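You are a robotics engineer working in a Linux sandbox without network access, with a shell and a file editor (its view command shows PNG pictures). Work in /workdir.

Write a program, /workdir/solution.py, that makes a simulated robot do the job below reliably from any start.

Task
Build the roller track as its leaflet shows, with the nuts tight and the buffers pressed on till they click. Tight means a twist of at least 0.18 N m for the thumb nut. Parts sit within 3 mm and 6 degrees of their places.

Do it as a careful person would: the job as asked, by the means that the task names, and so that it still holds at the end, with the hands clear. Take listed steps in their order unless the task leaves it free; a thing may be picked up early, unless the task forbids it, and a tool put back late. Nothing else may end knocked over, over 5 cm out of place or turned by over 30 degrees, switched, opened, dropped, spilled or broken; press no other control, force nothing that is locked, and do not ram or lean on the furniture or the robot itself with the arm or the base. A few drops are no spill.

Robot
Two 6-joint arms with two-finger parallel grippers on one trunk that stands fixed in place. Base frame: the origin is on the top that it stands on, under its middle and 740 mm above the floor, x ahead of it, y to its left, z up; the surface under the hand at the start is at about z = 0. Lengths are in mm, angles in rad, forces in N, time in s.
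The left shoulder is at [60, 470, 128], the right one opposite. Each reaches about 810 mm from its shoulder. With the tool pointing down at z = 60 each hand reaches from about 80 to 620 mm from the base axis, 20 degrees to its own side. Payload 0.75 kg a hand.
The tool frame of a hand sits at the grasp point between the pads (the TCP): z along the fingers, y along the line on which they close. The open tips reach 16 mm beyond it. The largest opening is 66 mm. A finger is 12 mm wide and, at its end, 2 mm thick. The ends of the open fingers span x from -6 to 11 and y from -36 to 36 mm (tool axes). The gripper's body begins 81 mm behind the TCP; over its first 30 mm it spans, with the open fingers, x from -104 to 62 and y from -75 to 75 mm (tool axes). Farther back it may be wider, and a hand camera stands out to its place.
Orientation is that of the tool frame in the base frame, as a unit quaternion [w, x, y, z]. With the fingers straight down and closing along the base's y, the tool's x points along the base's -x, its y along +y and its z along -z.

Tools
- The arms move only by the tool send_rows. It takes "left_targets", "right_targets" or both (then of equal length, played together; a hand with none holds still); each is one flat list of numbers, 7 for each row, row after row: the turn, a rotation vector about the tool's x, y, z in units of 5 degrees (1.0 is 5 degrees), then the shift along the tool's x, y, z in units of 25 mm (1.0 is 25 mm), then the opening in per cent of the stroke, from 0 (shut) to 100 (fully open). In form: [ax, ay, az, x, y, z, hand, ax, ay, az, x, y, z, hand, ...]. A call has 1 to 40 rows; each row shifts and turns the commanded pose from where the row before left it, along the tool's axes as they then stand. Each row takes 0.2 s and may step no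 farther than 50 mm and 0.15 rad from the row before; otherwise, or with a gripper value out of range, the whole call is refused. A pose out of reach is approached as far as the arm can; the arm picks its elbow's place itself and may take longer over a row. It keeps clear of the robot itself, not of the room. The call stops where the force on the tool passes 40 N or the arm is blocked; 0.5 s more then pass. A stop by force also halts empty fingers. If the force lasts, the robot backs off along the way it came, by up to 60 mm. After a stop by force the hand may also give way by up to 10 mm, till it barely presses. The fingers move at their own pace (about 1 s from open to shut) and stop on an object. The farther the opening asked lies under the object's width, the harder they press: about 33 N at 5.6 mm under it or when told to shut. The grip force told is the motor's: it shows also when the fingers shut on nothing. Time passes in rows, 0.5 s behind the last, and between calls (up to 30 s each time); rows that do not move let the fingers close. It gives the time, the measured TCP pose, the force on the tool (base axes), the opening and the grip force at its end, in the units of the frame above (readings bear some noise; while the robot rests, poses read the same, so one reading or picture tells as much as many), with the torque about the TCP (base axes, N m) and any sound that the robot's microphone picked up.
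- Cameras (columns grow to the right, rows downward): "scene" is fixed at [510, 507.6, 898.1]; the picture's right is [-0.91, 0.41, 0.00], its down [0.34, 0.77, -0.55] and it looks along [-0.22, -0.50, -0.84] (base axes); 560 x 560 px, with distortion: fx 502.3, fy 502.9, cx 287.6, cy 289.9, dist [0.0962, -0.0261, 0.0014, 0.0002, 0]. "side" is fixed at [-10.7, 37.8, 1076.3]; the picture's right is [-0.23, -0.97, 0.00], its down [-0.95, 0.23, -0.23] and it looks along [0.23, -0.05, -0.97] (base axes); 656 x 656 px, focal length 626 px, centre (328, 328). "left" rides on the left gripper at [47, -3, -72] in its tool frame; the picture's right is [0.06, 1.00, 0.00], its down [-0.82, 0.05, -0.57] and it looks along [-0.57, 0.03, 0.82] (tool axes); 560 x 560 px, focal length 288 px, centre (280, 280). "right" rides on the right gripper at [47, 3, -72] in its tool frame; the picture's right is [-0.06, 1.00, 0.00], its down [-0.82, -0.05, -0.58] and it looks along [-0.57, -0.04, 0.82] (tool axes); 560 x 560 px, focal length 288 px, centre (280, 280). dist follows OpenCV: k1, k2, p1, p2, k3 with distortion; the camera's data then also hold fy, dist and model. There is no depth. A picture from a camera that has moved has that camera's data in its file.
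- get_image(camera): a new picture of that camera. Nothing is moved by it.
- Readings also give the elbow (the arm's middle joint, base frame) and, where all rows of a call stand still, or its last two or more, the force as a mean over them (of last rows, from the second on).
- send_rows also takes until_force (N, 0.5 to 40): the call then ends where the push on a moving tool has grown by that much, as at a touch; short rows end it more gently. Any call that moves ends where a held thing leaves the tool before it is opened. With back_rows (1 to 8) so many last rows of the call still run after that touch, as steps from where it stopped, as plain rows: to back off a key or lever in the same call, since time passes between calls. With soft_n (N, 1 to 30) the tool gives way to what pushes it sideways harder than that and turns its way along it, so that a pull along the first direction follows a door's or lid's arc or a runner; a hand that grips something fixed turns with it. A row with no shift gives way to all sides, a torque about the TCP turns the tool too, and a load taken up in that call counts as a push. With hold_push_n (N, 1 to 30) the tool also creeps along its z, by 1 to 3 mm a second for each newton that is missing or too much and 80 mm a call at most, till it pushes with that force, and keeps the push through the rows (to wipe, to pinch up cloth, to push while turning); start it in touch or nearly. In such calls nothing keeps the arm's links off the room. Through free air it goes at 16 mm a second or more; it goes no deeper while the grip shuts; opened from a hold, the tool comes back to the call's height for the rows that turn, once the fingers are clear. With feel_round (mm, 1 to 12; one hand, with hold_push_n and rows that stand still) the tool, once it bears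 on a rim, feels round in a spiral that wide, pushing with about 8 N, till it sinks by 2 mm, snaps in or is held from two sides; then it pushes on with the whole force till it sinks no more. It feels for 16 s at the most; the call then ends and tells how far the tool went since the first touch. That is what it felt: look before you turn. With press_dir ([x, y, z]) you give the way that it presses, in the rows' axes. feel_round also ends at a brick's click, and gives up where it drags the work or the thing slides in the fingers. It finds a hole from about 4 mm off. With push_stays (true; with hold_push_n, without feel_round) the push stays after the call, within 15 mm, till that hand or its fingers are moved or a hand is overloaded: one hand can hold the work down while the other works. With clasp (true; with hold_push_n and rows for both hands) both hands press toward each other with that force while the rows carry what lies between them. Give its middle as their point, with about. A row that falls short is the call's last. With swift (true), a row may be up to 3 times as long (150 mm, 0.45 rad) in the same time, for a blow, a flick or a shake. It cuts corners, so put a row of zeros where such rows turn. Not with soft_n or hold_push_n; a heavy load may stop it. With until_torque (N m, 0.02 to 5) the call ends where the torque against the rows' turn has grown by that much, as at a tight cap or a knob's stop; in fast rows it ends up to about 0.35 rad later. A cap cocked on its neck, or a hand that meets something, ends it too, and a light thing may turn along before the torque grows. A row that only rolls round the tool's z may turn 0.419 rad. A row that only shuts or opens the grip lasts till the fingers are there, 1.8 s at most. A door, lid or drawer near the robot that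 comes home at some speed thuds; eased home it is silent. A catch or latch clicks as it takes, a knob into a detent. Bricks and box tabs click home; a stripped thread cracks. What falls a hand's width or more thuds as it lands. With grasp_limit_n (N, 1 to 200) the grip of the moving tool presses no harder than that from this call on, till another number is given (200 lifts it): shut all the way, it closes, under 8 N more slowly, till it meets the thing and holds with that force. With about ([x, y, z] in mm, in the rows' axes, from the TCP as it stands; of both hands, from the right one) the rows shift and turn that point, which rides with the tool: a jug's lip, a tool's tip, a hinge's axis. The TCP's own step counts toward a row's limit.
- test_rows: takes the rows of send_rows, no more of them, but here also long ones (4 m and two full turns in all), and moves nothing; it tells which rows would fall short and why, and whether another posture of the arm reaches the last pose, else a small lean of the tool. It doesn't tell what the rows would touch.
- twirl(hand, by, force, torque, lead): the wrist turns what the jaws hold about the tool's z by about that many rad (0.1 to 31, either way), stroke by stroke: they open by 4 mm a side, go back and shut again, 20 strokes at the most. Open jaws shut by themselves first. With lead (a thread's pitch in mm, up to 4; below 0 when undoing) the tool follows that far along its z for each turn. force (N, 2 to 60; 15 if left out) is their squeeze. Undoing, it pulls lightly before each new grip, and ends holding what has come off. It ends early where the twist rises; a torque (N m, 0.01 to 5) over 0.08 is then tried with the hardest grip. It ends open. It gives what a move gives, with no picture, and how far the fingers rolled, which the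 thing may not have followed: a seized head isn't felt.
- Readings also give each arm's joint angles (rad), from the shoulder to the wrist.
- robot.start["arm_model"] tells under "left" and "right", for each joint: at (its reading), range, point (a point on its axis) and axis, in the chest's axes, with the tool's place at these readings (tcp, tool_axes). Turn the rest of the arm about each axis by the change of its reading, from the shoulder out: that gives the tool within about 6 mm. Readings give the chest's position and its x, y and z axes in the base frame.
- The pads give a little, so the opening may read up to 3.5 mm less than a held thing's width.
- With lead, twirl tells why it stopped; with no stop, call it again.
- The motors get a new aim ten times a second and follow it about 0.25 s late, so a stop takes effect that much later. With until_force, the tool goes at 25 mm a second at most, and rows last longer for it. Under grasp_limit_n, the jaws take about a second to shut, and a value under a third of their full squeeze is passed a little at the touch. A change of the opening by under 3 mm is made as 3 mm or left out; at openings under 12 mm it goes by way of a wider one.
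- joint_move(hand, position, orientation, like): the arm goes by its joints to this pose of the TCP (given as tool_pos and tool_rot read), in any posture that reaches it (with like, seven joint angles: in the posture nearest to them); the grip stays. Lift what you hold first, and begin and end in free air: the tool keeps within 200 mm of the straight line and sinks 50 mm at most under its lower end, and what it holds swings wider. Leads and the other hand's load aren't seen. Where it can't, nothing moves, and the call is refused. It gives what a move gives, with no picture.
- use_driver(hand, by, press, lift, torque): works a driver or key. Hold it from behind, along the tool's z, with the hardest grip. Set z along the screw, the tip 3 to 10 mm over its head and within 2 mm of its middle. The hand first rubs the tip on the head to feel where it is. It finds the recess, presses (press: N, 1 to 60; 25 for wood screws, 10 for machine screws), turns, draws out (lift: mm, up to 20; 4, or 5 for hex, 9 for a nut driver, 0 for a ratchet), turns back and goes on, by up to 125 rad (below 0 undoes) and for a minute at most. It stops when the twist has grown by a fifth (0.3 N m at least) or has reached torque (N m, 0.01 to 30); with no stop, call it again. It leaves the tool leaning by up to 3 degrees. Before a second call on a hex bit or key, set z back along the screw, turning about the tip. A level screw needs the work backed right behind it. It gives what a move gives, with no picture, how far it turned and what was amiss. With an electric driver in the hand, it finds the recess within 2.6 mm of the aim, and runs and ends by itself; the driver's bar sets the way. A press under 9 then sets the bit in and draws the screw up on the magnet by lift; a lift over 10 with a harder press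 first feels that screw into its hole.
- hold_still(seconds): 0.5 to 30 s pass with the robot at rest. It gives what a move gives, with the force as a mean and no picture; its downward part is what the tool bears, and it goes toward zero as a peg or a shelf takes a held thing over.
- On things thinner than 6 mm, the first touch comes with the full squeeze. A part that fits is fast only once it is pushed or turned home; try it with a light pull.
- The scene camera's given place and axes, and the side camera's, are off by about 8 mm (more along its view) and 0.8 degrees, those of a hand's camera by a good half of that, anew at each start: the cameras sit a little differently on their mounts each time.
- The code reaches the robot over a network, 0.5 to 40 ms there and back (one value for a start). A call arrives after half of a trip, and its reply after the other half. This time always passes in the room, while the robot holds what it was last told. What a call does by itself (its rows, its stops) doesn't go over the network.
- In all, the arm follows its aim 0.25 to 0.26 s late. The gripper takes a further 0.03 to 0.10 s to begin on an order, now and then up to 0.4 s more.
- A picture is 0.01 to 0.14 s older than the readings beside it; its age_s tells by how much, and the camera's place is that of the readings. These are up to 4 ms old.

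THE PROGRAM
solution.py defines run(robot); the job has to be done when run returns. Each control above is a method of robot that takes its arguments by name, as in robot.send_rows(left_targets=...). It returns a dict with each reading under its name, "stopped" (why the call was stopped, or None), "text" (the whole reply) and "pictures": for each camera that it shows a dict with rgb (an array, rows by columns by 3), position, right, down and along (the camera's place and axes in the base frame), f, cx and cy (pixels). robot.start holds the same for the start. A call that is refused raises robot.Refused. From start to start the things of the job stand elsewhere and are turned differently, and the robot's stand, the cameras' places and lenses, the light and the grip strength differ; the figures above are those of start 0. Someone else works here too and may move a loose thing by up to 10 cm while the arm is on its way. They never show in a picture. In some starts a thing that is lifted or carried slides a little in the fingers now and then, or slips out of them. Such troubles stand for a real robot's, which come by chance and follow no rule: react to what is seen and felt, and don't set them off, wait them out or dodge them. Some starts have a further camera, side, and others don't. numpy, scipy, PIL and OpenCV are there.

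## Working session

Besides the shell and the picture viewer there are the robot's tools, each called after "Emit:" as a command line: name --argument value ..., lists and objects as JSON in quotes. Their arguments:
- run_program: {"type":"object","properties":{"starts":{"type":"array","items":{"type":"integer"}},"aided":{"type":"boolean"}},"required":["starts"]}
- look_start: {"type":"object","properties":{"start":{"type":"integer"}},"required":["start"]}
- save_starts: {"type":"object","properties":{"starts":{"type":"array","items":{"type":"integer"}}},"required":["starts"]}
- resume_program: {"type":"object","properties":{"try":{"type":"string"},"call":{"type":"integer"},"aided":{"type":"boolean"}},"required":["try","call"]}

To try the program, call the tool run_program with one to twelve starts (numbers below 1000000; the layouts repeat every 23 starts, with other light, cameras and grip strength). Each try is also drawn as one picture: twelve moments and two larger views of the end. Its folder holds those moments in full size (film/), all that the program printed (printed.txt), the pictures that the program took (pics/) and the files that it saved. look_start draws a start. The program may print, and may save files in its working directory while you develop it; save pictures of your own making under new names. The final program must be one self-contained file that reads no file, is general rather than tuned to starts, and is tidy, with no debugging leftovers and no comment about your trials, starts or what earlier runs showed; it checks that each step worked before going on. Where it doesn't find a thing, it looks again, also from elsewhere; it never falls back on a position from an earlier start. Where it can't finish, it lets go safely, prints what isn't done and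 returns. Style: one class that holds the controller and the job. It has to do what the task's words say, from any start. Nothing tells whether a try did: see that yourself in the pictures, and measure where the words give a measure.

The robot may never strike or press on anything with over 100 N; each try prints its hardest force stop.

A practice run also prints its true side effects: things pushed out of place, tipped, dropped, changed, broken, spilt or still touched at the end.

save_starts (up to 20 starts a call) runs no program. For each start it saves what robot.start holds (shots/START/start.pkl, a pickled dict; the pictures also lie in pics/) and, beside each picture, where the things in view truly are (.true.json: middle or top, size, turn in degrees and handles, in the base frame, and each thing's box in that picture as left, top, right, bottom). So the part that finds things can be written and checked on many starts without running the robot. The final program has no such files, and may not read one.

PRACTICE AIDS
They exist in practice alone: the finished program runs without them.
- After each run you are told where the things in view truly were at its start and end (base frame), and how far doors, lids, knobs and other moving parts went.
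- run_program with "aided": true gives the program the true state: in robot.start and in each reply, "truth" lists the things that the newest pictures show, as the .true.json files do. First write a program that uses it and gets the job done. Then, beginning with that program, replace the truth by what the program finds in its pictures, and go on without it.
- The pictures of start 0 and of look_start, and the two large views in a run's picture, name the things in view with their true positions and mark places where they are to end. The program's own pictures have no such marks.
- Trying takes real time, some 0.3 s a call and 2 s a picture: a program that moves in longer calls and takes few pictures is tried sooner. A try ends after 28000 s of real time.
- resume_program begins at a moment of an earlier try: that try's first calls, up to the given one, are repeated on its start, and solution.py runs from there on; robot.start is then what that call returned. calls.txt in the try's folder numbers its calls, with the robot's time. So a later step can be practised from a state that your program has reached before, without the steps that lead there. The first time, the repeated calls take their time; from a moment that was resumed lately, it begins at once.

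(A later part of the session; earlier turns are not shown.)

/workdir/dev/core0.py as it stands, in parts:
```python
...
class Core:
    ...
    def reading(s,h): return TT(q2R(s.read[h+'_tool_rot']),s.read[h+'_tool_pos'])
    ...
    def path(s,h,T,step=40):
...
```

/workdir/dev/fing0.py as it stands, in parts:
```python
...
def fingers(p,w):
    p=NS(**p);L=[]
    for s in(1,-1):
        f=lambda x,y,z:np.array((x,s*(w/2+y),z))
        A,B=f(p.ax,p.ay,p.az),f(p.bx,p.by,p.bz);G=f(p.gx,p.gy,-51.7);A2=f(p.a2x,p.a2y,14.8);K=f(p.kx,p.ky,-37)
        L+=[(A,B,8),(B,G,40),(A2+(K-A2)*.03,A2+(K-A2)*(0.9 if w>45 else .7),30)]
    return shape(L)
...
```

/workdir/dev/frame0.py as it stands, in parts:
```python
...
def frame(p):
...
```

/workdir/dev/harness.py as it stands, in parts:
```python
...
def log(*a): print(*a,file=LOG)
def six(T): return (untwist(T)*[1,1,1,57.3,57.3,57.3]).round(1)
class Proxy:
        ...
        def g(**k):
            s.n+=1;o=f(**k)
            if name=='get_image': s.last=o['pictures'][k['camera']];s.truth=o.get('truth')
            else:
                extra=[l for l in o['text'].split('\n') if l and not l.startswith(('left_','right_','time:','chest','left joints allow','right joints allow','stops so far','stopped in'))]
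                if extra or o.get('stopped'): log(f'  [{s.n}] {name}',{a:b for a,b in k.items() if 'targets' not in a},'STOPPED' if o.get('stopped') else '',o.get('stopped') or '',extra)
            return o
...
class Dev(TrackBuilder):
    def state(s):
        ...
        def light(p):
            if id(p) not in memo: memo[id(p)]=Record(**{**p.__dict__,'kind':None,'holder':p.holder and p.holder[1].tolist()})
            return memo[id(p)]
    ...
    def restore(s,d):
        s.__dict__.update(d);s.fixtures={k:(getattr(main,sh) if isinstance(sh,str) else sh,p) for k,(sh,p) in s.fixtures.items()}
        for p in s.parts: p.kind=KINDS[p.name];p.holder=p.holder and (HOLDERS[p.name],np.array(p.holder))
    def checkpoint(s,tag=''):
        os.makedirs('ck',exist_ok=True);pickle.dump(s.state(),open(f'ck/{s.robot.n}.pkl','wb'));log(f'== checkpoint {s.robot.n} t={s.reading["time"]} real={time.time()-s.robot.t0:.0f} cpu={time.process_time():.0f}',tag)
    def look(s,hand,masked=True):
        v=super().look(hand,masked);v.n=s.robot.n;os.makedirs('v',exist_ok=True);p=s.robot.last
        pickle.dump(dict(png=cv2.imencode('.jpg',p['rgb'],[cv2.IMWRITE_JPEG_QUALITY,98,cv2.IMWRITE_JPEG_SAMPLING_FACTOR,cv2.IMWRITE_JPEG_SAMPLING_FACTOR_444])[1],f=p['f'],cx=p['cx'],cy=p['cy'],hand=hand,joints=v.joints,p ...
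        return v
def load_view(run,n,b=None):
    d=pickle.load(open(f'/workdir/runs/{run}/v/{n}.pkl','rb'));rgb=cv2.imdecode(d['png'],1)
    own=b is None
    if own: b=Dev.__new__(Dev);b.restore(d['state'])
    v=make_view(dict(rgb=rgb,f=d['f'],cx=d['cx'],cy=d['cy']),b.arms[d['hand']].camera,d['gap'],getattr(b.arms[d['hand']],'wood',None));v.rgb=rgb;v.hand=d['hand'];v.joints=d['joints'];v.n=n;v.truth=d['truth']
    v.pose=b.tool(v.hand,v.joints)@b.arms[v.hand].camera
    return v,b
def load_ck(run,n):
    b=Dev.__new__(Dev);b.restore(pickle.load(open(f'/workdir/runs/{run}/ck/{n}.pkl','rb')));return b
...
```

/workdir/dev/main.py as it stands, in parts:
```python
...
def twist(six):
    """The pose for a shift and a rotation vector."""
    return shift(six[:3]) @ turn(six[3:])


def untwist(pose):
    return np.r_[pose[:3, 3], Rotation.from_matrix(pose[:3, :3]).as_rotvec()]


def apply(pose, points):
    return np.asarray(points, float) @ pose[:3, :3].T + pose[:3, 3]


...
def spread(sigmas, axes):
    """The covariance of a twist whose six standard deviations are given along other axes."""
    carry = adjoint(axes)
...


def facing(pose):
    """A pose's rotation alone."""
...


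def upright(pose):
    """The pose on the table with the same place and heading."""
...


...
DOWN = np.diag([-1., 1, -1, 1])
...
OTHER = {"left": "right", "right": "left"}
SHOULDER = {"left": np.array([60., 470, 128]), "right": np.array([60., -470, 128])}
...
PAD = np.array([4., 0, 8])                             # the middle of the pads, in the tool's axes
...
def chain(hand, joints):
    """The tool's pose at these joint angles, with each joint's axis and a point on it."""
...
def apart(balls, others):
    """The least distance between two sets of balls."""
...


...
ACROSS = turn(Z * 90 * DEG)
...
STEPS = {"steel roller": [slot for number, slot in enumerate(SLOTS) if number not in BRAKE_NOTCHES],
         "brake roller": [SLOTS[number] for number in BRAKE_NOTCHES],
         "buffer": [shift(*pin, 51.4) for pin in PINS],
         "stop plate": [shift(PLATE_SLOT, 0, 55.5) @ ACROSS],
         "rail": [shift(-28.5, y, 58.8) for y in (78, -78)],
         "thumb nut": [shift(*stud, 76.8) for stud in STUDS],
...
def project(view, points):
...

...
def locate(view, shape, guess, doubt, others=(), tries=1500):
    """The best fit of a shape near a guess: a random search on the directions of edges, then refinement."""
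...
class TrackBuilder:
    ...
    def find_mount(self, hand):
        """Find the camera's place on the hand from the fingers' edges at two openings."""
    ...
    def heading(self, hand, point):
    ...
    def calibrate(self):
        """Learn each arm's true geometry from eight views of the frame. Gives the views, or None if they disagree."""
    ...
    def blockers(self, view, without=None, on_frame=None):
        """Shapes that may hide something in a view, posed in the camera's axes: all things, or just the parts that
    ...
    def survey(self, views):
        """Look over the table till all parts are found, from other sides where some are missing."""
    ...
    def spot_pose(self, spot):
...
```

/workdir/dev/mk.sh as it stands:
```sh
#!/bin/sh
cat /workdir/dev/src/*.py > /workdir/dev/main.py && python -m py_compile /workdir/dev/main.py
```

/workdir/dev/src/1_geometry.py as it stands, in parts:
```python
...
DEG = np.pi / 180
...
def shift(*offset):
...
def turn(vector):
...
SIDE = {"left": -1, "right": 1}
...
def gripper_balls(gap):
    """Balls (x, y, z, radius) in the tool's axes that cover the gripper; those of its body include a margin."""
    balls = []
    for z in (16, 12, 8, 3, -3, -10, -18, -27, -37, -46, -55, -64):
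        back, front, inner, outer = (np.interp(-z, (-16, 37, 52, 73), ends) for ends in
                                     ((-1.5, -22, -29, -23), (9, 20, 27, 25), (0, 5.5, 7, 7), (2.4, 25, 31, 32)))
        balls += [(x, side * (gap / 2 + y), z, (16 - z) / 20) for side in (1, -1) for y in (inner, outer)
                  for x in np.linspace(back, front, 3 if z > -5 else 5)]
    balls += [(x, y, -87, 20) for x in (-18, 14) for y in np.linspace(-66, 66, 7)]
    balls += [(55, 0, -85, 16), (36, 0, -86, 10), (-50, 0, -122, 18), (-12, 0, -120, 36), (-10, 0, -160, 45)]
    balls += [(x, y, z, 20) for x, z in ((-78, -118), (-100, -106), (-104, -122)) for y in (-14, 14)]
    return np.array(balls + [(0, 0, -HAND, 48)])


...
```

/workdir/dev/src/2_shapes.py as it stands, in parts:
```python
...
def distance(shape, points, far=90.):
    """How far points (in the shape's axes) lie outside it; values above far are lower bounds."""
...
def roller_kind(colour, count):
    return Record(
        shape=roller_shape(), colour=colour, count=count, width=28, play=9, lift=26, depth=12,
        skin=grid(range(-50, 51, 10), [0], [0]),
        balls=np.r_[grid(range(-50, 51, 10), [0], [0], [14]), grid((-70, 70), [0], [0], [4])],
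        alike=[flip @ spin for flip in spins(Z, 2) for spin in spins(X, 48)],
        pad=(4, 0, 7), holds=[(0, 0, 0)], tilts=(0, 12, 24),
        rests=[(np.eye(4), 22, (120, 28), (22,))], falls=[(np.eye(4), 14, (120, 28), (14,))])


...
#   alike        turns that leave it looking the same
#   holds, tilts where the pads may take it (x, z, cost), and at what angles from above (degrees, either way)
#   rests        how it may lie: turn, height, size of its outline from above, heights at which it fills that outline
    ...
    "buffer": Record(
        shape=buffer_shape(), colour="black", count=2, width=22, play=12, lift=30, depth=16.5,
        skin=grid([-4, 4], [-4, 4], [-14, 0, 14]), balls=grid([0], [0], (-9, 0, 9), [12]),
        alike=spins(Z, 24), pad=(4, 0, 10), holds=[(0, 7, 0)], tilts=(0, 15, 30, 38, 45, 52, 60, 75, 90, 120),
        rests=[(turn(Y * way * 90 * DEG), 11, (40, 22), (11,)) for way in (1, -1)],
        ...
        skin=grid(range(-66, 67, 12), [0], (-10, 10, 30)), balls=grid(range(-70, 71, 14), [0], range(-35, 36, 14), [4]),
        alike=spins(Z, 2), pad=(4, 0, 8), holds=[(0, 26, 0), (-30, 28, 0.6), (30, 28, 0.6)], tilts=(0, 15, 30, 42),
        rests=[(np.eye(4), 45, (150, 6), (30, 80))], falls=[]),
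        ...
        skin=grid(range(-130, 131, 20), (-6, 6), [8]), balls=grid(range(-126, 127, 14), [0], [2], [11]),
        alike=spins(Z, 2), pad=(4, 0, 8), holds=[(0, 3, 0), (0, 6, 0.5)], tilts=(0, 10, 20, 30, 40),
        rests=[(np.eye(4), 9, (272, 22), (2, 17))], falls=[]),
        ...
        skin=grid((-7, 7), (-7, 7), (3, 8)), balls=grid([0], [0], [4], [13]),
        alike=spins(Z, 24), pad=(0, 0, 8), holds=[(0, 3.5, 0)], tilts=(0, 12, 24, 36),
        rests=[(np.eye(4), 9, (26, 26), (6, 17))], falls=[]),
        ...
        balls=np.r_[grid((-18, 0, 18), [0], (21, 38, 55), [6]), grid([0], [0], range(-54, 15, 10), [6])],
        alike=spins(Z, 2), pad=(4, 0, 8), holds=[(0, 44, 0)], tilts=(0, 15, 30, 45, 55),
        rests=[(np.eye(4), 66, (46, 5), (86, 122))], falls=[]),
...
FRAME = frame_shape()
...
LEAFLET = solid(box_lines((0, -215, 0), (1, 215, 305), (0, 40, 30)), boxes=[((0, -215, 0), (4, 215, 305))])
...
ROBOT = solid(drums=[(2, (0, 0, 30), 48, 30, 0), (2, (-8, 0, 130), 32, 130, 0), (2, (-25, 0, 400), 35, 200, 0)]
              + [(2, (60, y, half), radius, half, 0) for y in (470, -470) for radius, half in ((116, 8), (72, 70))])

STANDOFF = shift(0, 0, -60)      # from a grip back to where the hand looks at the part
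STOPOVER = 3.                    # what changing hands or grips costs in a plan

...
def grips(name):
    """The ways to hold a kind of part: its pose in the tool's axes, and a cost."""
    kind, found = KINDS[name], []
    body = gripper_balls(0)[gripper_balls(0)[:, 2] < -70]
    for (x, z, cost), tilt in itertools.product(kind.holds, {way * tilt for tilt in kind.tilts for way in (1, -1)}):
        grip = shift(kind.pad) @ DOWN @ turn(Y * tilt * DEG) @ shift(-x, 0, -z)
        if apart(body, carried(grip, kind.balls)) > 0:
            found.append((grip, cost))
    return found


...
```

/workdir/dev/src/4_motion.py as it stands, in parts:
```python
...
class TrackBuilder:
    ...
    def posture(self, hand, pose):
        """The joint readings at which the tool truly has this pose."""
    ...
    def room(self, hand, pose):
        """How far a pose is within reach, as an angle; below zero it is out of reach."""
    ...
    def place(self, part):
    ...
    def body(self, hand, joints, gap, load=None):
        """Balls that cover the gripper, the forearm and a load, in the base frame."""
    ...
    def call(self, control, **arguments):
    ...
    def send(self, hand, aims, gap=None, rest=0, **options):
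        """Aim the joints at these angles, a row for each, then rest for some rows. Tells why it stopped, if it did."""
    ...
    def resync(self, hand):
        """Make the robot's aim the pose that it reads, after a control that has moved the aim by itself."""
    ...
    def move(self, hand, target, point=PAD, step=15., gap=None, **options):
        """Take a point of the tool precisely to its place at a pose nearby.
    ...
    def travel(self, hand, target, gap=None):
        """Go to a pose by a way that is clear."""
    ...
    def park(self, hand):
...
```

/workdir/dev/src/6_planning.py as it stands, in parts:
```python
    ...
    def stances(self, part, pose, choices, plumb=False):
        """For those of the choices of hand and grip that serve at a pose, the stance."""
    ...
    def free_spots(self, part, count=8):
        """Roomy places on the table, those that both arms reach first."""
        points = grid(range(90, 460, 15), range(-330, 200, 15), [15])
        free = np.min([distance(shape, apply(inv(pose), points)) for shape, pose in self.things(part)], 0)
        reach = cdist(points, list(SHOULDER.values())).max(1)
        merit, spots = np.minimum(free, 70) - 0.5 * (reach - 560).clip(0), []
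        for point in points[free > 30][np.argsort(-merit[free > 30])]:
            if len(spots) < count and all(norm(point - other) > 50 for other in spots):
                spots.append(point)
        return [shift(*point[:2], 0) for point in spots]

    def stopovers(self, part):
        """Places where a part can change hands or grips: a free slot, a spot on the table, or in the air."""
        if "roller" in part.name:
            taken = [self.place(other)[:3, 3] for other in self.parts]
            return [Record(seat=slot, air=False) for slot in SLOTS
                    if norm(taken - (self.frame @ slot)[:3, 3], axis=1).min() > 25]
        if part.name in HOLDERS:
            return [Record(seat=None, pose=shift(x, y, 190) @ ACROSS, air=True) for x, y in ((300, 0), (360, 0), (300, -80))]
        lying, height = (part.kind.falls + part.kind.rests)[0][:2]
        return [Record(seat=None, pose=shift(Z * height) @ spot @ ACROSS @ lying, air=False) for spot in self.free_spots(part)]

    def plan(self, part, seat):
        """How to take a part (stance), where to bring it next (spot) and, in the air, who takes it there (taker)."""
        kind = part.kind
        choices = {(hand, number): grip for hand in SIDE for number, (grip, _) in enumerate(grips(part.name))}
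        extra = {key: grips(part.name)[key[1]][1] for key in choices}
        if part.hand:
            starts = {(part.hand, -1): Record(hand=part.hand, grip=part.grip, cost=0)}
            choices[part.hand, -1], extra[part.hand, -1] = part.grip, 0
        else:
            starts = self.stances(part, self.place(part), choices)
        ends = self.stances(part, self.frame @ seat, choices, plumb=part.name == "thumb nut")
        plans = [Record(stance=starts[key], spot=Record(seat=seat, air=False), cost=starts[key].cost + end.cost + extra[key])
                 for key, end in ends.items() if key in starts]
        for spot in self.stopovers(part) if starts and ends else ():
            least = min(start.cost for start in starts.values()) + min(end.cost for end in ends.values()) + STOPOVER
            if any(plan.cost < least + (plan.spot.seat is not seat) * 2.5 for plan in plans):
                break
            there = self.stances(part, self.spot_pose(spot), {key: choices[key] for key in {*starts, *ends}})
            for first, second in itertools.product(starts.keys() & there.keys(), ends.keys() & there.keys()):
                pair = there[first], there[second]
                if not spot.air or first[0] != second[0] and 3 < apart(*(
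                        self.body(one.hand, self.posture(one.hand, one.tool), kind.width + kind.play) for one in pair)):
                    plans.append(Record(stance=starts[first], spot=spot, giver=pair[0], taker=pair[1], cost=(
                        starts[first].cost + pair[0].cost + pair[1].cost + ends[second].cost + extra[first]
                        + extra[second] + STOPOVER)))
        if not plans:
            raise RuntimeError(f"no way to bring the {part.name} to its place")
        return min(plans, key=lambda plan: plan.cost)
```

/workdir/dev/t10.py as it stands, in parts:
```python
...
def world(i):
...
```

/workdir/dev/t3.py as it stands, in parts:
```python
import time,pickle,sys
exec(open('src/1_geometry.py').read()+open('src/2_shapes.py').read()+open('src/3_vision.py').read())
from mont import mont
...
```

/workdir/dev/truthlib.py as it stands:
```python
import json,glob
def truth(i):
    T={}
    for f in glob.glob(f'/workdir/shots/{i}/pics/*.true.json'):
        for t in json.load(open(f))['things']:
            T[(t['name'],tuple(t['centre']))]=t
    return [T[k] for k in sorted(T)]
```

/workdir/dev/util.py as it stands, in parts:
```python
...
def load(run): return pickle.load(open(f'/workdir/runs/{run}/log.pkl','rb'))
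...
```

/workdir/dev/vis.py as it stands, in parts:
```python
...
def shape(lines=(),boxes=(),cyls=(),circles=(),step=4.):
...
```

```bash
cd /workdir/dev; python - <<'E'
def sub(f,a,b,n=1):
    s=open(f).read();assert a in s,(f,a);open(f,'w').write(s.replace(a,b) if n==0 else s.replace(a,b,n))
f='src/6_planning.py'
sub(f,'def stopovers(self, part):','def stopovers(self, part, takers):')
sub(f,'''        lying, height = (part.kind.falls + part.kind.rests)[0][:2]
        return [Record(seat=None, pose=shift(Z * height) @ spot @ ACROSS @ lying, air=False) for spot in self.free_spots(part)]
''','''        lying, height = part.kind.rests[0][:2]
        return [Record(seat=None, air=False,
                       pose=shift(point + Z * height) @ turn(Z * (self.heading(hand, point) + 180) * DEG) @ lying)
                for point in self.free_spots(part) for hand in takers]
''')
sub(f,'return [shift(*point[:2], 0) for point in spots]','return [point * (1, 1, 0) for point in spots]')
sub(f,'self.stopovers(part) if','self.stopovers(part, {hand for hand, _ in ends}) if')
sub('src/1_geometry.py','np.linspace(-66, 66, 7)','np.linspace(-60, 60, 7)')
E
sh mk.sh; cat > t11.py <<'E'
from t10 import *
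b=world(11);print(six(b.frame))
for name,seat in(('flag',STEPS['flag'][0]),*[('thumb nut',s) for s in STEPS['thumb nut']]):
    p=[p for p in b.parts if p.name==name][0];print(name,(b.frame@seat)[:3,3])
    ch={(h,i):g for h in SIDE for i,(g,_) in enumerate(grips(name))}
    print(' end',{k:round(v.cost,1) for k,v in b.stances(p,b.frame@seat,ch).items()})
for p in b.parts:
  if p.name in('flag','thumb nut'):
    ch={(h,i):g for h in SIDE for i,(g,_) in enumerate(grips(p.name))}
    print(p.name,p.pose[:3,3],{k:round(v.cost,1) for k,v in b.stances(p,p.pose,ch).items()},[round(np.arccos(-g[2,2]*.9999)/DEG*np.sign(g[0,2])) for g,_ in grips(p.name)])
print(b.free_spots(p))
E
export OMP_NUM_THREADS=1 OPENBLAS_NUM_THREADS=1; python t11.py;  (python t10.py 0 1 2 3 4 5 6 7 8 9 10 11 > /tmp/o1 2>&1 &  python t10.py 12 13 14 15 16 17 18 19 20 21 22 > /tmp/o2 2>&1; wait); cat /tmp/o1 /tmp/o2 | sed 's/ st:l[0-9.]*//g; s/ br:[lr0-9.]*//g'
```

```text
[160. -45.   0.   0.   0.  90.]
flag [ 80.9  82.7 109.8]
 end {('left', 0): np.float64(0.3), ('left', 3): np.float64(2.6), ('left', 4): np.float64(0.3), ('left', 8): np.float64(1.0)}
thumb nut [82.   18.57 76.8 ]
 end {('left', 0): np.float64(0.6), ('left', 1): np.float64(1.3), ('left', 2): np.float64(0.7), ('left', 3): np.float64(1.4), ('left', 4): np.float64(0.4), ('left', 5): np.float64(0.8), ('left', 6): np.float64(1.3), ('right', 0): np.float64(0.6), ('right', 1): np.float64(1.3), ('right', 2): np.float64(0.7), ('right', 3): np.float64(1.6), ('right', 4): np.float64(0.4), ('right', 5): np.float64(0.8), ('right', 6): np.float64(1.3)}
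thumb nut [  82.   -165.56   76.8 ]
 end {('left', 1): np.float64(1.4), ('left', 2): np.float64(1.0), ('left', 5): np.float64(0.9), ('left', 6): np.float64(1.4), ('right', 0): np.float64(0.2), ('right', 1): np.float64(1.3), ('right', 2): np.float64(0.7), ('right', 3): np.float64(0.4), ('right', 4): np.float64(0.4), ('right', 5): np.float64(0.7), ('right', 6): np.float64(1.3)}
thumb nut [238.    18.57  76.8 ]
 end {('left', 0): np.float64(0.3), ('left', 1): np.float64(1.3), ('left', 2): np.float64(0.7), ('left', 3): np.float64(0.4), ('left', 4): np.float64(0.4), ('left', 5): np.float64(0.7), ('left', 6): np.float64(1.3), ('right', 0): np.float64(0.3), ('right', 1): np.float64(1.3), ('right', 2): np.float64(0.7), ('right', 3): np.float64(0.4), ('right', 4): np.float64(0.4), ('right', 5): np.float64(0.7), ('right', 6): np.float64(1.3)}
thumb nut [ 238.   -165.56   76.8 ]
 end {('left', 1): np.float64(1.4), ('left', 6): np.float64(1.5), ('right', 0): np.float64(0.2), ('right', 1): np.float64(1.3), ('right', 2): np.float64(0.7), ('right', 3): np.float64(0.4), ('right', 4): np.float64(0.4), ('right', 5): np.float64(0.7), ('right', 6): np.float64(1.3)}
flag [ 443. -439.   66.] {('right', 0): np.float64(0.2), ('right', 1): np.float64(1.0), ('right', 3): np.float64(1.9), ('right', 4): np.float64(0.4), ('right', 5): np.float64(0.4), ('right', 6): np.float64(2.0), ('right', 7): np.float64(2.8), ('right', 8): np.float64(1.0)} [0, 30, 55, -45, -15, 15, 45, -55, -30]
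thumb nut [ 255. -421.    9.] {('right', 0): np.float64(0.7), ('right', 1): np.float64(4.0), ('right', 2): np.float64(1.1), ('right', 3): np.float64(1.0), ('right', 4): np.float64(0.7), ('right', 5): np.float64(2.0), ('right', 6): np.float64(1.6)} [0, -36, 24, -12, 12, -24, 36]
thumb nut [ 317. -342.    9.] {('right', 0): np.float64(0.6), ('right', 1): np.float64(3.9), ('right', 2): np.float64(1.0), ('right', 3): np.float64(1.0), ('right', 4): np.float64(0.7), ('right', 5): np.float64(1.9), ('right', 6): np.float64(1.6)} [0, -36, 24, -12, 12, -24, 36]
thumb nut [ 621. -255.    9.] {} [0, -36, 24, -12, 12, -24, 36]
[array([330.,   0.,   0.]), array([315., -60.,   0.]), array([315.,  60.,   0.]), array([180.,  15.,   0.]), array([ 150., -120.,    0.]), array([ 315., -120.,    0.]), array([315., 120.,   0.]), array([135., 180.,   0.])]
0 bu:r4.6 bu:l9.1l5.1 st:r0.4 ra:r1.7 ra:r2.1 th:r1.0 th:r0.9 th:r5.2l1.0 fl:r0.3 28
1 bu:r4.6 bu:r9.8r5.7 st:r0.4 ra:r1.2 ra:r2.3 th:r1.1 th:r1.0 th:r1.2 fl:r0.3 22
2 bu:r11.6r7.5 bu:r11.3r5.1 st:r0.4 ra:r1.2 ra:r1.6 th:r0.9 th:r0.9 th:r1.3 fl:r0.3 27
3 bu:r9.8r5.7 bu:r4.6 st:r0.4 ra:NONE ra:r1.6 th:r0.9 th:r0.9 th:r5.2l1.1 fl:r0.4 27
4 bu:r9.1r5.0 bu:r12.4r5.2 st:r0.4 ra:NONE ra:r1.6 th:r0.9 th:r0.9 th:r5.1l1.0 fl:r0.3 32
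5 bu:r8.8l4.7 bu:r4.7 st:r2.3 ra:r1.6 ra:l2.2 th:r3.1 th:r1.0 th:r1.0 fl:r4.0 22
6 bu:r4.7 bu:r9.3r5.1 st:r0.4 ra:r3.4 ra:r1.4 th:r1.2 th:r1.0 th:r5.2l1.0 fl:r0.3 25
7 bu:r4.5 bu:r5.8 st:r0.4 ra:r1.4 ra:r1.8 th:r0.9 th:r0.9 th:r1.1 fl:r0.3 19
8 bu:r4.8 bu:r9.5r5.3 st:r0.4 ra:r1.5 ra:r1.5 th:r0.9 th:r0.9 th:l1.4 fl:r0.4 25
9 bu:r4.6 bu:NONE st:r0.4 ra:r1.2 ra:r1.2 th:r1.0 th:r0.9 th:r5.9l1.3 fl:r0.3 20
10 bu:r4.5 bu:r11.8r5.6 st:r0.4 ra:l1.1 ra:l2.2 th:r5.3r0.9 th:r1.1 th:r5.1l1.0 fl:r0.4 28
11 bu:r9.4l5.2 bu:NONE st:r7.4^l0.9 ra:r1.2 ra:r1.6 th:r1.0 th:r0.9 th:NONE fl:NONE 19
12 bu:NONE bu:r8.9l4.8 st:r7.5^l0.9 ra:r1.2 ra:r1.2 th:r1.0 th:r0.9 th:r5.2l0.9 fl:r1.9 20
13 bu:r9.6r4.9 bu:r4.5 st:r0.4 ra:r1.2 ra:r1.2 th:r0.9 th:r1.0 th:r5.4r0.9 fl:r0.3 23
14 bu:l9.2r4.8 bu:NONE st:r0.4 ra:r1.7 ra:r1.3 th:r1.2 th:r0.9 th:r5.2l0.9 fl:r0.3 23
15 bu:r5.9 bu:r5.2 st:r0.4 ra:r1.1 ra:r1.1 th:r1.1 th:r0.9 th:r1.1 fl:r0.3 16
16 bu:r5.5 bu:NONE st:r0.4 ra:r1.2 ra:r1.1 th:r1.0 th:r5.5r1.0 th:r5.2l1.0 fl:r0.3 19
17 bu:r9.5r5.2 bu:NONE st:r0.4 ra:r1.1 ra:r1.2 th:r0.9 th:r1.0 th:r1.0 fl:r0.3 19
18 bu:NONE bu:NONE st:r0.4 ra:r1.2 ra:l2.9 th:r1.0 th:r0.9 th:r5.3l1.0 fl:r0.3 15
19 bu:r10.2r5.9 bu:NONE st:r0.4 ra:r1.7 ra:r1.7 th:r0.9 th:r0.9 th:r5.1l1.0 fl:r0.3 26
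20 bu:r4.6 bu:r9.1r5.0 st:r0.4 ra:r1.2 ra:r1.6 th:r0.9 th:r1.0 th:r1.0 fl:r0.3 23
21 bu:r4.9 bu:r4.6 st:r0.4 ra:l1.7 ra:l2.3 th:r0.9 th:r0.9 th:r5.1l1.0 fl:r0.3 21
22 bu:r5.2 bu:r4.6 st:r0.4 ra:NONE ra:r1.7 th:r0.9 th:r0.9 th:r5.2l1.1 fl:r0.3 21
```

```bash
cd /workdir/dev; sed -i 's/holds=\[(0, 44, 0)\], tilts=(0, 15, 30, 45, 55)/holds=[(0, 40, 0), (0, 2, 0.3)], tilts=(0, 15, 30, 45, 55)/' src/2_shapes.py; sh mk.sh; cat > t11.py <<'E'
from t10 import *
for i in range(23):
  b=world(i);b.fixtures['leaflet']=LEAFLET,shift(900,0,0)
  for p in b.parts:
    if p.name in('buffer','thumb nut'):
      ch={(h,k):g for h in SIDE for k,(g,_) in enumerate(grips(p.name))}
      S=b.stances(p,p.pose,ch)
      if not S or min(v.cost for v in S.values())>3:
        c=p.pose[:3,3];print(i,p.name,c,'r',round(norm((c-SHOULDER['right'])[:2])),'head',round(b.heading('right',c)),'axis',round(np.arctan2(p.pose[1,2],p.pose[0,2])/DEG),'frame',round(distance(FRAME,apply(inv(b.frame),c[None]))[0]),{k:round(float(v.cost),1) for k,v in S.items()})
E
export OMP_NUM_THREADS=1 OPENBLAS_NUM_THREADS=1; python t11.py; python t10.py 11
```

```text
12 buffer [  96. -333.   11.] r 142 head 75 axis -48 frame 151 {}
16 buffer [ 195. -481.   11.] r 135 head -5 axis -117 frame 238 {}
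18 buffer [ 128. -289.   11.] r 193 head 69 axis -90 frame 83 {}
18 buffer [ 557. -492.   11.] r 497 head -3 axis 174 frame 405 {}
11 st:l2.3 st:l1.5 st:l1.0 st:l1.1 br:l1.6 br:l0.9 bu:r9.4l5.2 bu:NONE st:r7.4^l0.9 ra:r1.2 ra:r1.6 th:r1.0 th:r0.9 th:NONE fl:r9.0^l1.0 20
```

```bash
cd /workdir/dev; cat > t11.py <<'E'
from t10 import *
for i,x in((12,96),(16,195),(18,128),(18,557)):
  b=world(i);b.fixtures['leaflet']=LEAFLET,shift(900,0,0);p=[p for p in b.parts if p.name=='buffer' and p.pose[0,3]==x][0];print(i,x);R=[]
  for g,_ in grips('buffer'):
    for a in p.kind.alike:
      T=p.pose@a@inv(g);lean=np.arccos(-T[2,2]*.99999)/DEG
      if lean<35:
        q=b.posture('right',T);balls=b.body('right',q,34);ua=np.c_[np.linspace(SHOULDER['right'], chain('right', q)[2][2], 6)[:4], [50] * 4]
        cl={k:round((distance(sh,apply(inv(P),balls[:,:3]))-balls[:,3]).min()) for k,(sh,P) in b.fixtures.items() if k in('robot','walls')}
        R.append((-min(b.room('right',T),b.room('right',T@STANDOFF)),round(lean),q.round(2),round(b.room('right',T),2),round(b.room('right',T@STANDOFF),2),cl,round(apart(balls[:-5],ua)),round((balls[:,2]-balls[:,3]).min(),1)))
  for r in sorted(R,key=lambda r:r[0])[:5]: print('  ',*r[1:])
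E
python t11.py
```

```text
12 96
   33 [ 1.56  0.02  2.49 -0.19  1.19 -0.69] 0.46 0.63 {'robot': 2, 'walls': 119} 69 -1.7
   33 [ 1.54 -0.    2.5  -0.2   1.2   2.43] 0.45 0.55 {'robot': 1, 'walls': 112} 62 -1.5
   30 [ 1.06 -0.03  2.51  0.17  1.17 -1.36] 0.44 0.61 {'robot': 3, 'walls': 98} 60 -3.9
   30 [ 1.02 -0.03  2.52  0.16  1.17  1.76] 0.43 0.6 {'robot': 2, 'walls': 95} 55 -3.9
   33 [ 0.83 -0.05  2.56  0.34  1.15 -1.63] 0.39 0.54 {'robot': 3, 'walls': 86} 48 -4.8
16 195
   30 [-0.26 -0.03  2.51  0.11  1.18 -1.43] 0.44 0.61 {'robot': -1, 'walls': 36} 57 -3.9
   30 [-0.3  -0.03  2.51  0.09  1.18  1.69] 0.44 0.6 {'robot': -2, 'walls': -24} 54 -3.9
   33 [ 0.26 -0.01  2.53 -0.25  1.17 -0.75] 0.42 0.58 {'robot': -3, 'walls': 102} 55 -1.7
   33 [-0.5  -0.03  2.54  0.27  1.17 -1.7 ] 0.41 0.57 {'robot': -1, 'walls': -11} 50 -4.8
   33 [ 0.23 -0.04  2.54 -0.26  1.18  2.37] 0.41 0.57 {'robot': -3, 'walls': 55} 48 -1.5
18 128
   30 [ 1.33  0.12  2.31 -0.12  1.22 -0.16] 0.64 0.69 {'robot': 58, 'walls': 141} 118 3.1
   33 [ 1.19  0.17  2.26  0.02  1.28 -0.47] 0.69 0.63 {'robot': 58, 'walls': 150} 127 -1.7
   33 [ 1.49  0.12  2.34 -0.28  1.21  0.17] 0.61 0.7 {'robot': 58, 'walls': 143} 112 -1.7
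   30 [ 0.8   0.01  2.46  0.42  1.09 -1.04] 0.49 0.63 {'robot': 59, 'walls': 92} 106 -3.9
   30 [ 0.78 -0.01  2.48  0.41  1.09  2.08] 0.47 0.61 {'robot': 42, 'walls': 88} 64 -3.9
18 557
   33 [-0.27  0.51  1.67  0.73  0.89 -0.54] 0.64 0.77 {'robot': 82, 'walls': -75} 237 -4.8
   33 [ 0.19  0.55  1.6  -0.7   0.99  0.62] 0.62 0.72 {'robot': 96, 'walls': 46} 244 -4.8
   21 [ 0.08  0.48  1.64 -0.41  0.84  0.4 ] 0.59 0.72 {'robot': 84, 'walls': 17} 240 -0.9
   0 [-0.04  0.61  1.38  0.    1.16  0.06] 0.56 0.64 {'robot': 61, 'walls': -13} 266 5.0
   15 [-0.15  0.61  1.39  0.28  1.17 -0.16] 0.56 0.62 {'robot': 61, 'walls': -36} 266 0.2
```

View /workdir/shots/16/pics/000_scene.png

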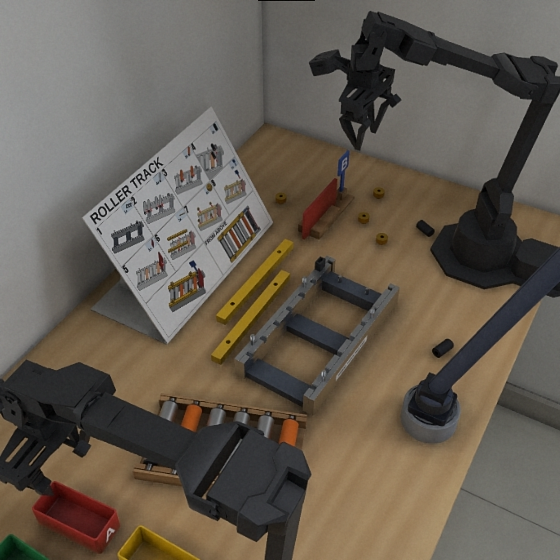

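```bash
cd /workdir/dev; cat > t12.py <<'E'
from harness import *
run='008_start1';b=load_ck(run,90);ims=[]
for n in(74,76,88,90):
    v,_=load_view(run,n,b);im=np.clip(v.rgb[:,:,::-1]*1.8,0,255).astype(np.uint8)
    for r,z,c in((116,16,(0,0,255)),(100,0,(0,255,0)),(72,70,(255,0,255)),(72,140,(255,255,0))):
        a=np.linspace(0,6.28,60);P=apply(inv(v.pose),np.c_[60+r*np.cos(a),-470+r*np.sin(a),z+0*a]);P=P[P[:,2]>20]
        for p in project(v,P): cv2.circle(im,tuple(p.clip(-999,999).astype(int)),1,c,-1)
    ims.append(cv2.resize(im,None,fx=.7,fy=.7))
cv2.imwrite('/tmp/a.png',np.hstack(ims))
E
python t12.py
```

```text
(no output)
```

View /tmp/a.png

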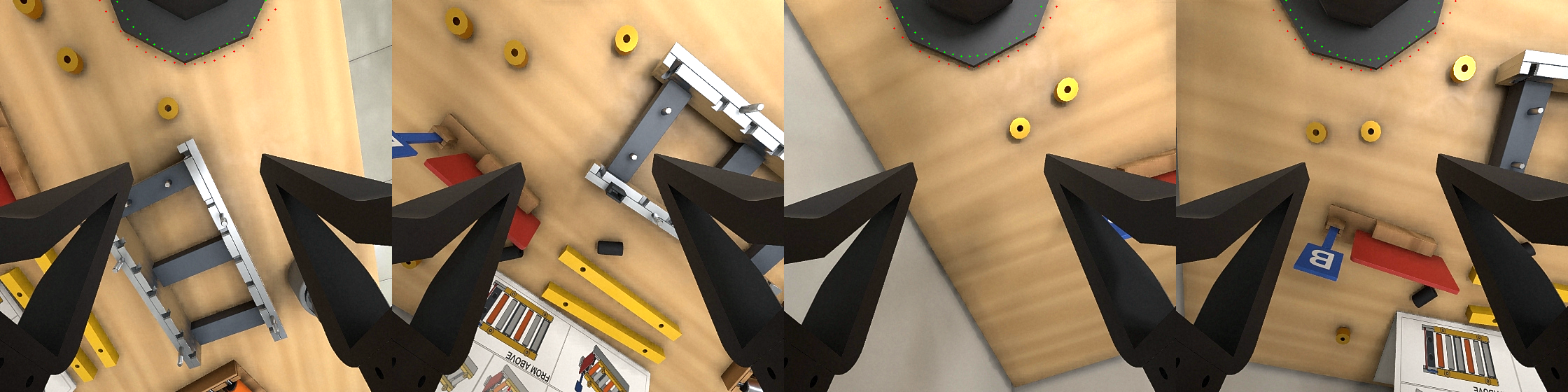

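```bash
cd /workdir/dev; python - <<'E'
def sub(f,a,b,n=1):
    s=open(f).read();assert a in s,(f,a);open(f,'w').write(s.replace(a,b) if n==0 else s.replace(a,b,n))
f='src/2_shapes.py'
sub(f,'((116, 8), (72, 70))','((111, 6), (70, 60))')
sub(f,'pad=(4, 0, 7), holds=[(0, 0, 0)]','holds=[(0, 0, 4, 7, 0)]')
sub(f,'pad=(4, 0, 10), holds=[(0, 7, 0)], tilts=(0, 15, 30, 38, 45, 52, 60, 75, 90, 120)','holds=[(0, 7, 4, 10, 0), (0, 0, 4, 13, 1.5)], tilts=(0, 15, 30, 38, 45, 52, 60, 75, 90, 105, 120)')
sub(f,'width=22, play=12','width=22, play=10')
sub(f,'pad=(4, 0, 8), holds=[(0, 26, 0), (-30, 28, 0.6), (30, 28, 0.6)]','holds=[(0, 26, 4, 8, 0), (-30, 28, 4, 8, 0.6), (30, 28, 4, 8, 0.6)]')
sub(f,'pad=(4, 0, 8), holds=[(0, 3, 0), (0, 6, 0.5)]','holds=[(0, 3, 4, 8, 0), (0, 4, 4, 10, 0.5)]')
sub(f,'pad=(0, 0, 8), holds=[(0, 3.5, 0)]','holds=[(0, 3.5, 0, 8, 0)]')
sub(f,'pad=(4, 0, 8), holds=[(0, 40, 0), (0, 2, 0.3)]','holds=[(0, 40, 4, 8, 0), (0, 2, 4, 8, 0.3)]')
sub(f,'''    for (x, z, cost), tilt in itertools.product(kind.holds, {way * tilt for tilt in kind.tilts for way in (1, -1)}):
        grip = shift(kind.pad) @ DOWN''','''    tilts = sorted({way * tilt for tilt in kind.tilts for way in (1, -1)})
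    for (x, z, pad_x, pad_z, cost), tilt in itertools.product(kind.holds, tilts):
        grip = shift(pad_x, 0, pad_z) @ DOWN''')
sub(f,'where the pads may take it (x, z, cost), and at what angles from above (degrees, either way)','which point (x, z) may be held at which point (x, z) of the tool at what cost, and at what angles')
E
cat > src/7_job.py <<'E'

    # ---- measuring up close

    def sense_frame(self, view, moved=1.5):
        """Measure the frame anew in a view, so that a nudge or an error of the arm doesn't count."""
        guess = inv(view.pose) @ upright(self.frame)
        doubt = (spread([moved, moved, 0.1, 2e-4, 2e-4, moved / 150], np.eye(4))
                 + spread([0.6] * 3 + [0.003] * 3, inv(guess)))
        fit = locate(view, FRAME, guess, doubt, self.blockers(view, on_frame=self.frame), tries=600)
        if fit.score > 0.62 and fit.count > 50:
            self.frame = view.pose @ fit.pose
        elif moved < 5:
            return self.sense_frame(view, 12)
        return fit

    def sense_part(self, view, part):
        """Measure a part anew where it lies."""
        pose = self.place(part)
        swing = 1e-3 if part.name == "thumb nut" else np.clip(2.5 / part.kind.shape.high.max(), 0.015, 0.06)
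        fit = self.fit_part(view, part.name, pose, [2.5, 2.5, 0.8, 0.004, 0.004, swing], part)
        if not fit.good:
            part.lost = True
            raise RuntimeError(f"the {part.name} isn't where it was")
        part.pose, part.seat = fit.pose, None
        return fit

    def sense_grip(self, view, part):
        """Measure how a part sits in the fingers."""
        camera, sigmas = self.arms[part.hand].camera, [1.2, 0.3, 1.2, 0.004, 0.025, 0.004]
        fit = locate(view, part.kind.shape, inv(camera) @ part.grip,
                     spread(sigmas, inv(part.grip) @ shift(PAD)), self.blockers(view, part), tries=600)
        if fit.score > 0.55 and fit.count > 15:
            part.grip = camera @ fit.pose
        return fit

    # ---- handling

    def settle(self, hand, target, point=PAD, within=0.4):
        for _ in range(5):
            miss = self.move(hand, target, point)
            if norm(miss * (1, 1, 0.4)) < within:
                break
        return miss

    def holding(self, hand, part):
        return -4 < self.reading[hand + "_grip_width"] - part.kind.width < 2

    def grasp(self, part, stance):
        """Close the fingers on a part, after a look at it from two distances."""
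        hand, kind, tool = stance.hand, part.kind, stance.tool
        same = inv(self.place(part)) @ tool @ stance.grip
        self.travel(hand, tool @ STANDOFF, kind.width + kind.play)
        for back, within in ((22, 0.8), (0, 0.6)):
            self.sense_part(self.look(hand), part)
            if norm(untwist(inv(stance.tool) @ part.pose @ same @ inv(stance.grip)) * (1, 1, 1, 60, 60, 60)) > 7:
                raise RuntimeError(f"the {part.name} lies differently than planned for")
            self.settle(hand, part.pose @ same @ inv(stance.grip) @ shift(Z * -back), within=within)
        slip = untwist(inv(shift(PAD)) @ inv(self.tool(hand)) @ part.pose @ same @ inv(stance.grip) @ shift(PAD))
        self.send(hand, [], 0, rest=1)
        if not self.holding(hand, part):
            raise RuntimeError(f"the fingers missed the {part.name}")
        part.hand, self.arms[hand].load = hand, part
        part.grip = shift(PAD) @ twist(slip * (1, 0, 1, 0, 1, 0)) @ inv(shift(PAD)) @ stance.grip

    def release(self, hand, width):
        """Open the fingers and draw them back."""
        self.arms[hand].load = None
        self.send(hand, [], width, rest=1)
        self.move(hand, self.tool(hand) @ STANDOFF, step=12)

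    def pick(self, part, stance):
        self.park(OTHER[stance.hand])
        self.grasp(part, stance)
        self.move(stance.hand, shift(Z * part.kind.lift) @ self.tool(stance.hand), step=8)
        if not self.holding(stance.hand, part):
            raise RuntimeError(f"the {part.name} slipped out")

    def hand_over(self, part, plan):
        giver = part.hand
        self.travel(giver, plan.giver.tool)
        self.sense_grip(self.look(giver), part)
        part.pose, part.seat, part.hand = self.place(part), None, None
        try:
            self.grasp(part, plan.taker)
        finally:
            part.hand = part.hand or giver
        self.release(giver, part.kind.width + part.kind.play)
        self.park(giver)

    def set_down(self, part, spot, last):
        """Bring a held part over its spot, line it up by sight and lower it; where it catches, try a little aside."""
        hand, kind = part.hand, part.kind
        stance = self.stance(hand, part, self.spot_pose(spot), part.grip, plumb=last and part.name == "thumb nut")
        if stance is None:
            raise RuntimeError(f"the {part.name} can't be set down as it is held")
        same = inv(self.spot_pose(spot)) @ stance.tool @ part.grip
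        foot = apply(inv(stance.tool), self.spot_pose(spot)[:3, 3] + Z * kind.shape.low[2])
        depth = kind.depth if spot.seat is not None else 2

        def lower(height, within=9., aside=(0, 0)):
            goal = self.spot_pose(spot)
            self.settle(hand, goal @ shift(*aside, 0) @ inv(goal) @ shift(Z * height) @ goal @ same @ inv(part.grip),
                        foot, within)

        def sense():
            view = self.look(hand)
            self.sense_grip(view, part)
            if spot.seat is not None:
                self.sense_frame(view)
            return self.place(part)[2, 3] - self.spot_pose(spot)[2, 3]

        self.park(OTHER[hand])
        self.travel(hand, shift(Z * kind.lift) @ stance.tool)
        for aside in NUDGES:
            sense()
            lower(depth + 5, 0.8)
            sense()
            lower(depth + 2, 0.35, aside)
            lower(max(depth - 7, -1), 2, aside)
            if sense() < max(depth - 3.5, 1.5):
                break
            lower(depth + 8)
        else:
            raise RuntimeError(f"the {part.name} won't go in")
        if depth > 6:
            lower(-1, 2)
        if last and part.name == "buffer":
            self.press_on(part)
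        if last and part.name == "thumb nut":
            self.tighten(part)
        part.hand, part.seat, part.pose = None, spot.seat, self.spot_pose(spot)
        self.release(hand, kind.width + kind.play)
        view = self.look(hand)
        if spot.seat is not None:
            self.sense_frame(view)
        self.sense_part(view, part)
        if last:
            miss = untwist(inv(self.spot_pose(spot)) @ part.pose)
            if norm(miss[:3]) < 2.5:
                part.seat, part.done = spot.seat, True

    def press_on(self, part):
        hand = part.hand
        self.move(hand, shift(Z * -15) @ self.tool(hand), step=3)

    def tighten(self, part):
        self.call("twirl", hand=part.hand, by=31, force=15, torque=0.25, lead=1.5)
        self.resync(part.hand)

    def mount(self, name, seat):
        """Bring a part of this name to its seat."""
        part = min((part for part in self.parts if part.name == name and not part.done),
                   key=lambda part: norm(self.place(part)[:, 3] - (self.frame @ seat)[:, 3]))
        for _ in range(4):
            plan = self.plan(part, seat)
            if part.hand is None:
                self.pick(part, plan.stance)
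            if plan.spot.air:
                self.hand_over(part, plan)
            else:
                self.set_down(part, plan.spot, plan.spot.seat is seat)
            if part.done:
                return

    def prepare(self):
        for hand in ("right", "left"):
            self.park(hand)
            self.find_mount(hand)
        views = self.calibrate() or self.calibrate()
        if views is None:
            raise RuntimeError("the arms can't be calibrated")
        self.survey(views)

    def build(self):
        if not self.parts:
            self.prepare()
        for name, seats in STEPS.items():
            for seat in sorted(seats, key=lambda seat: (self.frame @ seat)[1, 3]):
                if not any(part.done and np.allclose(part.seat, seat) for part in self.parts):
                    self.mount(name, seat)
        for hand in SIDE:
            self.park(hand)
E
python - <<'E'
def sub(f,a,b,n=1):
    s=open(f).read();assert a in s,(f,a);open(f,'w').write(s.replace(a,b) if n==0 else s.replace(a,b,n))
sub('src/2_shapes.py','STOPOVER = 3. ','NUDGES = [(0, 0), (0, 0), (1.3, 0), (-1.3, 0), (0, 1.3), (0, -1.3)]\nSTOPOVER = 3. ')
s=open('harness.py').read()
s=s.replace('def load_view(','''    def _n(s): return f'[{s.robot.n}]'
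    def sense_frame(s,view,moved=1.5):
        a=s.frame;f=super().sense_frame(view,moved);log(f'    {s._n()} frame {f.score:.2f}/{f.count} d',six(inv(a)@s.frame));return f
    def sense_grip(s,view,part):
        a=part.grip;f=super().sense_grip(view,part);log(f'    {s._n()} grip {f.score:.2f}/{f.count} d',six(s.arms[part.hand].camera@f.pose@inv(a)),'w',s.reading[part.hand+'_grip_width'],'in frame',(inv(s.frame)@s.place(part))[:3,3].round(1));return f
    def fit_part(s,view,name,pose,sigmas,without=None):
        f=super().fit_part(view,name,pose,sigmas,without)
        if without is not None: log(f'    {s._n()} part {f.score:.2f}/{f.count} {f.good} d',six(inv(facing(pose)@inv(pose)@f.pose@inv(facing(pose)))@np.eye(4))*-1)
        return f
    def settle(s,hand,target,point=PAD,within=.4):
        n=s.robot.n;m=super().settle(hand,target,point,within);log(f'    {s._n()} settle {s.robot.n-n}x miss',m.round(1),'rot',six(inv(s.tool(hand))@target)[3:],'F',s.reading[hand+'_contact_force']);return m
    def plan(s,part,seat):
        s.checkpoint(part.name);p=super().plan(part,seat);log(f'  plan {part.name} at {s.place(part)[:3,3].round()} {p.stance.hand} cost {p.cost:.1f} tilt {np.arccos(-p.stance.grip[2,2]*.99999)/DEG:.0f}','direct' if p.spot.seat is seat else f'via {s.spot_pose(p.spot)[:3,3].round()}');return p
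def load_view(''')
s=s.replace("'holder':p.holder and p.holder[1].tolist()","'holder':p.holder and p.holder[1].tolist()")
open('harness.py','w').write(s)
E
cat > ../solution.py <<'E'
import sys; sys.path.insert(0,'/workdir/dev')
from harness import *
def run(robot):
    b=Dev(Proxy(robot))
    try:
        import json
        r=json.load(open('/workdir/dev/resume.json'))
        if r and robot.start['time']>0:
            b.restore(pickle.load(open(f'/workdir/runs/{r[0]}/ck/{r[1]}.pkl','rb')));b.robot.n=r[1]
        b.build();b.checkpoint('end')
    except Exception: log(traceback.format_exc());b.checkpoint('failed');print('failed')
E
echo '[]' > resume.json; sh mk.sh
```

```text
(no output)
```

Emit:
run_program --starts '[7,15]' --aided true

```text
start 7: the program ran to its end; ended at 126 s after 86 calls; force stops 0; side effects: none; picture: runs/009_start7/film.png
truly, at the start (base frame, mm): track frame middle [293.0, -76.0, 38.0], turned -88.0 degrees; steel roller middle [176.0, 272.0, 22.0], turned -8.0 degrees; steel roller middle [263.0, 260.0, 22.0], turned -8.0 degrees; brake roller middle [133.0, 278.0, 22.0], turned -8.0 degrees; steel roller middle [351.0, 247.0, 22.0], turned -8.0 degrees; steel roller middle [220.0, 266.0, 22.0], turned -8.0 degrees; brake roller middle [307.0, 253.0, 22.0], turned -8.0 degrees; guide rail middle [428.0, -42.0, 9.0], turned -92.0 degrees; guide rail middle [476.0, -38.0, 9.0], turned 91.0 degrees; stop plate middle [438.0, -334.0, 45.0], turned -94.0 degrees; route flag middle [430.0, -441.0, 66.0], turned -94.0 degrees; rubber buffer middle [100.0, -220.0, 11.0], turned -119.0 degrees; thumb nut middle [145.0, -73.0, 9.0], turned -151.0 degrees; thumb nut middle [300.0, -493.0, 9.0], turned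 54.0 degrees; rubber buffer middle [242.0, -328.0, 11.0], turned 152.0 degrees; thumb nut middle [340.0, -343.0, 9.0], turned 0.0 degrees
truly, at the end (base frame, mm): track frame middle [293.0, -76.0, 38.0], turned -88.0 degrees; steel roller middle [176.0, 272.0, 22.0], turned -8.0 degrees; steel roller middle [263.0, 260.0, 22.0], turned -8.0 degrees; brake roller middle [133.0, 278.0, 22.0], turned -8.0 degrees; steel roller middle [351.0, 247.0, 22.0], turned -8.0 degrees; steel roller middle [220.0, 266.0, 22.0], turned -8.0 degrees; brake roller middle [307.0, 253.0, 22.0], turned -8.0 degrees; guide rail middle [428.0, -42.0, 9.0], turned -92.0 degrees; guide rail middle [476.0, -38.0, 9.0], turned 91.0 degrees; stop plate middle [438.0, -334.0, 45.0], turned -94.0 degrees; route flag middle [430.0, -441.0, 66.0], turned -94.0 degrees; rubber buffer middle [100.0, -220.0, 11.0], turned -119.0 degrees; thumb nut middle [145.0, -73.0, 9.0], turned -151.0 degrees; thumb nut middle [300.0, -493.0, 9.0], turned 54.0 degrees; rubber buffer middle [242.0, -328.0, 11.0], turned 152.0 degrees; thumb nut middle [340.0, -343.0, 9.0], turned 0.0 degrees
failed

start 15: the program ran to its end; ended at 133 s after 86 calls; force stops 0; side effects: none; picture: runs/009_start15/film.png
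truly, at the start (base frame, mm): track frame middle [187.0, -130.0, 38.0], turned -81.0 degrees; steel roller middle [186.0, 196.0, 22.0], turned -9.0 degrees; steel roller middle [273.0, 182.0, 22.0], turned -9.0 degrees; brake roller middle [142.0, 203.0, 22.0], turned -9.0 degrees; steel roller middle [359.0, 168.0, 22.0], turned -9.0 degrees; steel roller middle [229.0, 189.0, 22.0], turned -9.0 degrees; brake roller middle [316.0, 175.0, 22.0], turned -9.0 degrees; guide rail middle [408.0, -123.0, 9.0], turned 80.0 degrees; guide rail middle [475.0, -171.0, 9.0], turned -90.0 degrees; stop plate middle [364.0, -468.0, 45.0], turned -89.0 degrees; route flag middle [365.0, -575.0, 66.0], turned -89.0 degrees; rubber buffer middle [182.0, -569.0, 11.0], turned -93.0 degrees; thumb nut middle [206.0, -400.0, 9.0], turned -144.0 degrees; thumb nut middle [547.0, -399.0, 9.0], turned -158.0 degrees; rubber buffer middle [448.0, -490.0, 11.0], turned -99.0 degrees; thumb nut middle [433.0, -386.0, 9.0], turned -138.0 degrees
truly, at the end (base frame, mm): track frame middle [187.0, -130.0, 38.0], turned -81.0 degrees; steel roller middle [186.0, 196.0, 22.0], turned -9.0 degrees; steel roller middle [273.0, 182.0, 22.0], turned -9.0 degrees; brake roller middle [142.0, 203.0, 22.0], turned -9.0 degrees; steel roller middle [359.0, 168.0, 22.0], turned -9.0 degrees; steel roller middle [229.0, 189.0, 22.0], turned -9.0 degrees; brake roller middle [316.0, 175.0, 22.0], turned -9.0 degrees; guide rail middle [408.0, -123.0, 9.0], turned 80.0 degrees; guide rail middle [475.0, -171.0, 9.0], turned -90.0 degrees; stop plate middle [364.0, -468.0, 45.0], turned -89.0 degrees; route flag middle [365.0, -575.0, 66.0], turned -89.0 degrees; rubber buffer middle [182.0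, -569.0, 11.0], turned -93.0 degrees; thumb nut middle [206.0, -400.0, 9.0], turned -144.0 degrees; thumb nut middle [547.0, -399.0, 9.0], turned -158.0 degrees; rubber buffer middle [448.0, -490.0, 11.0], turned -99.0 degrees; thumb nut middle [433.0, -386.0, 9.0], turned -138.0 degrees
failed
```

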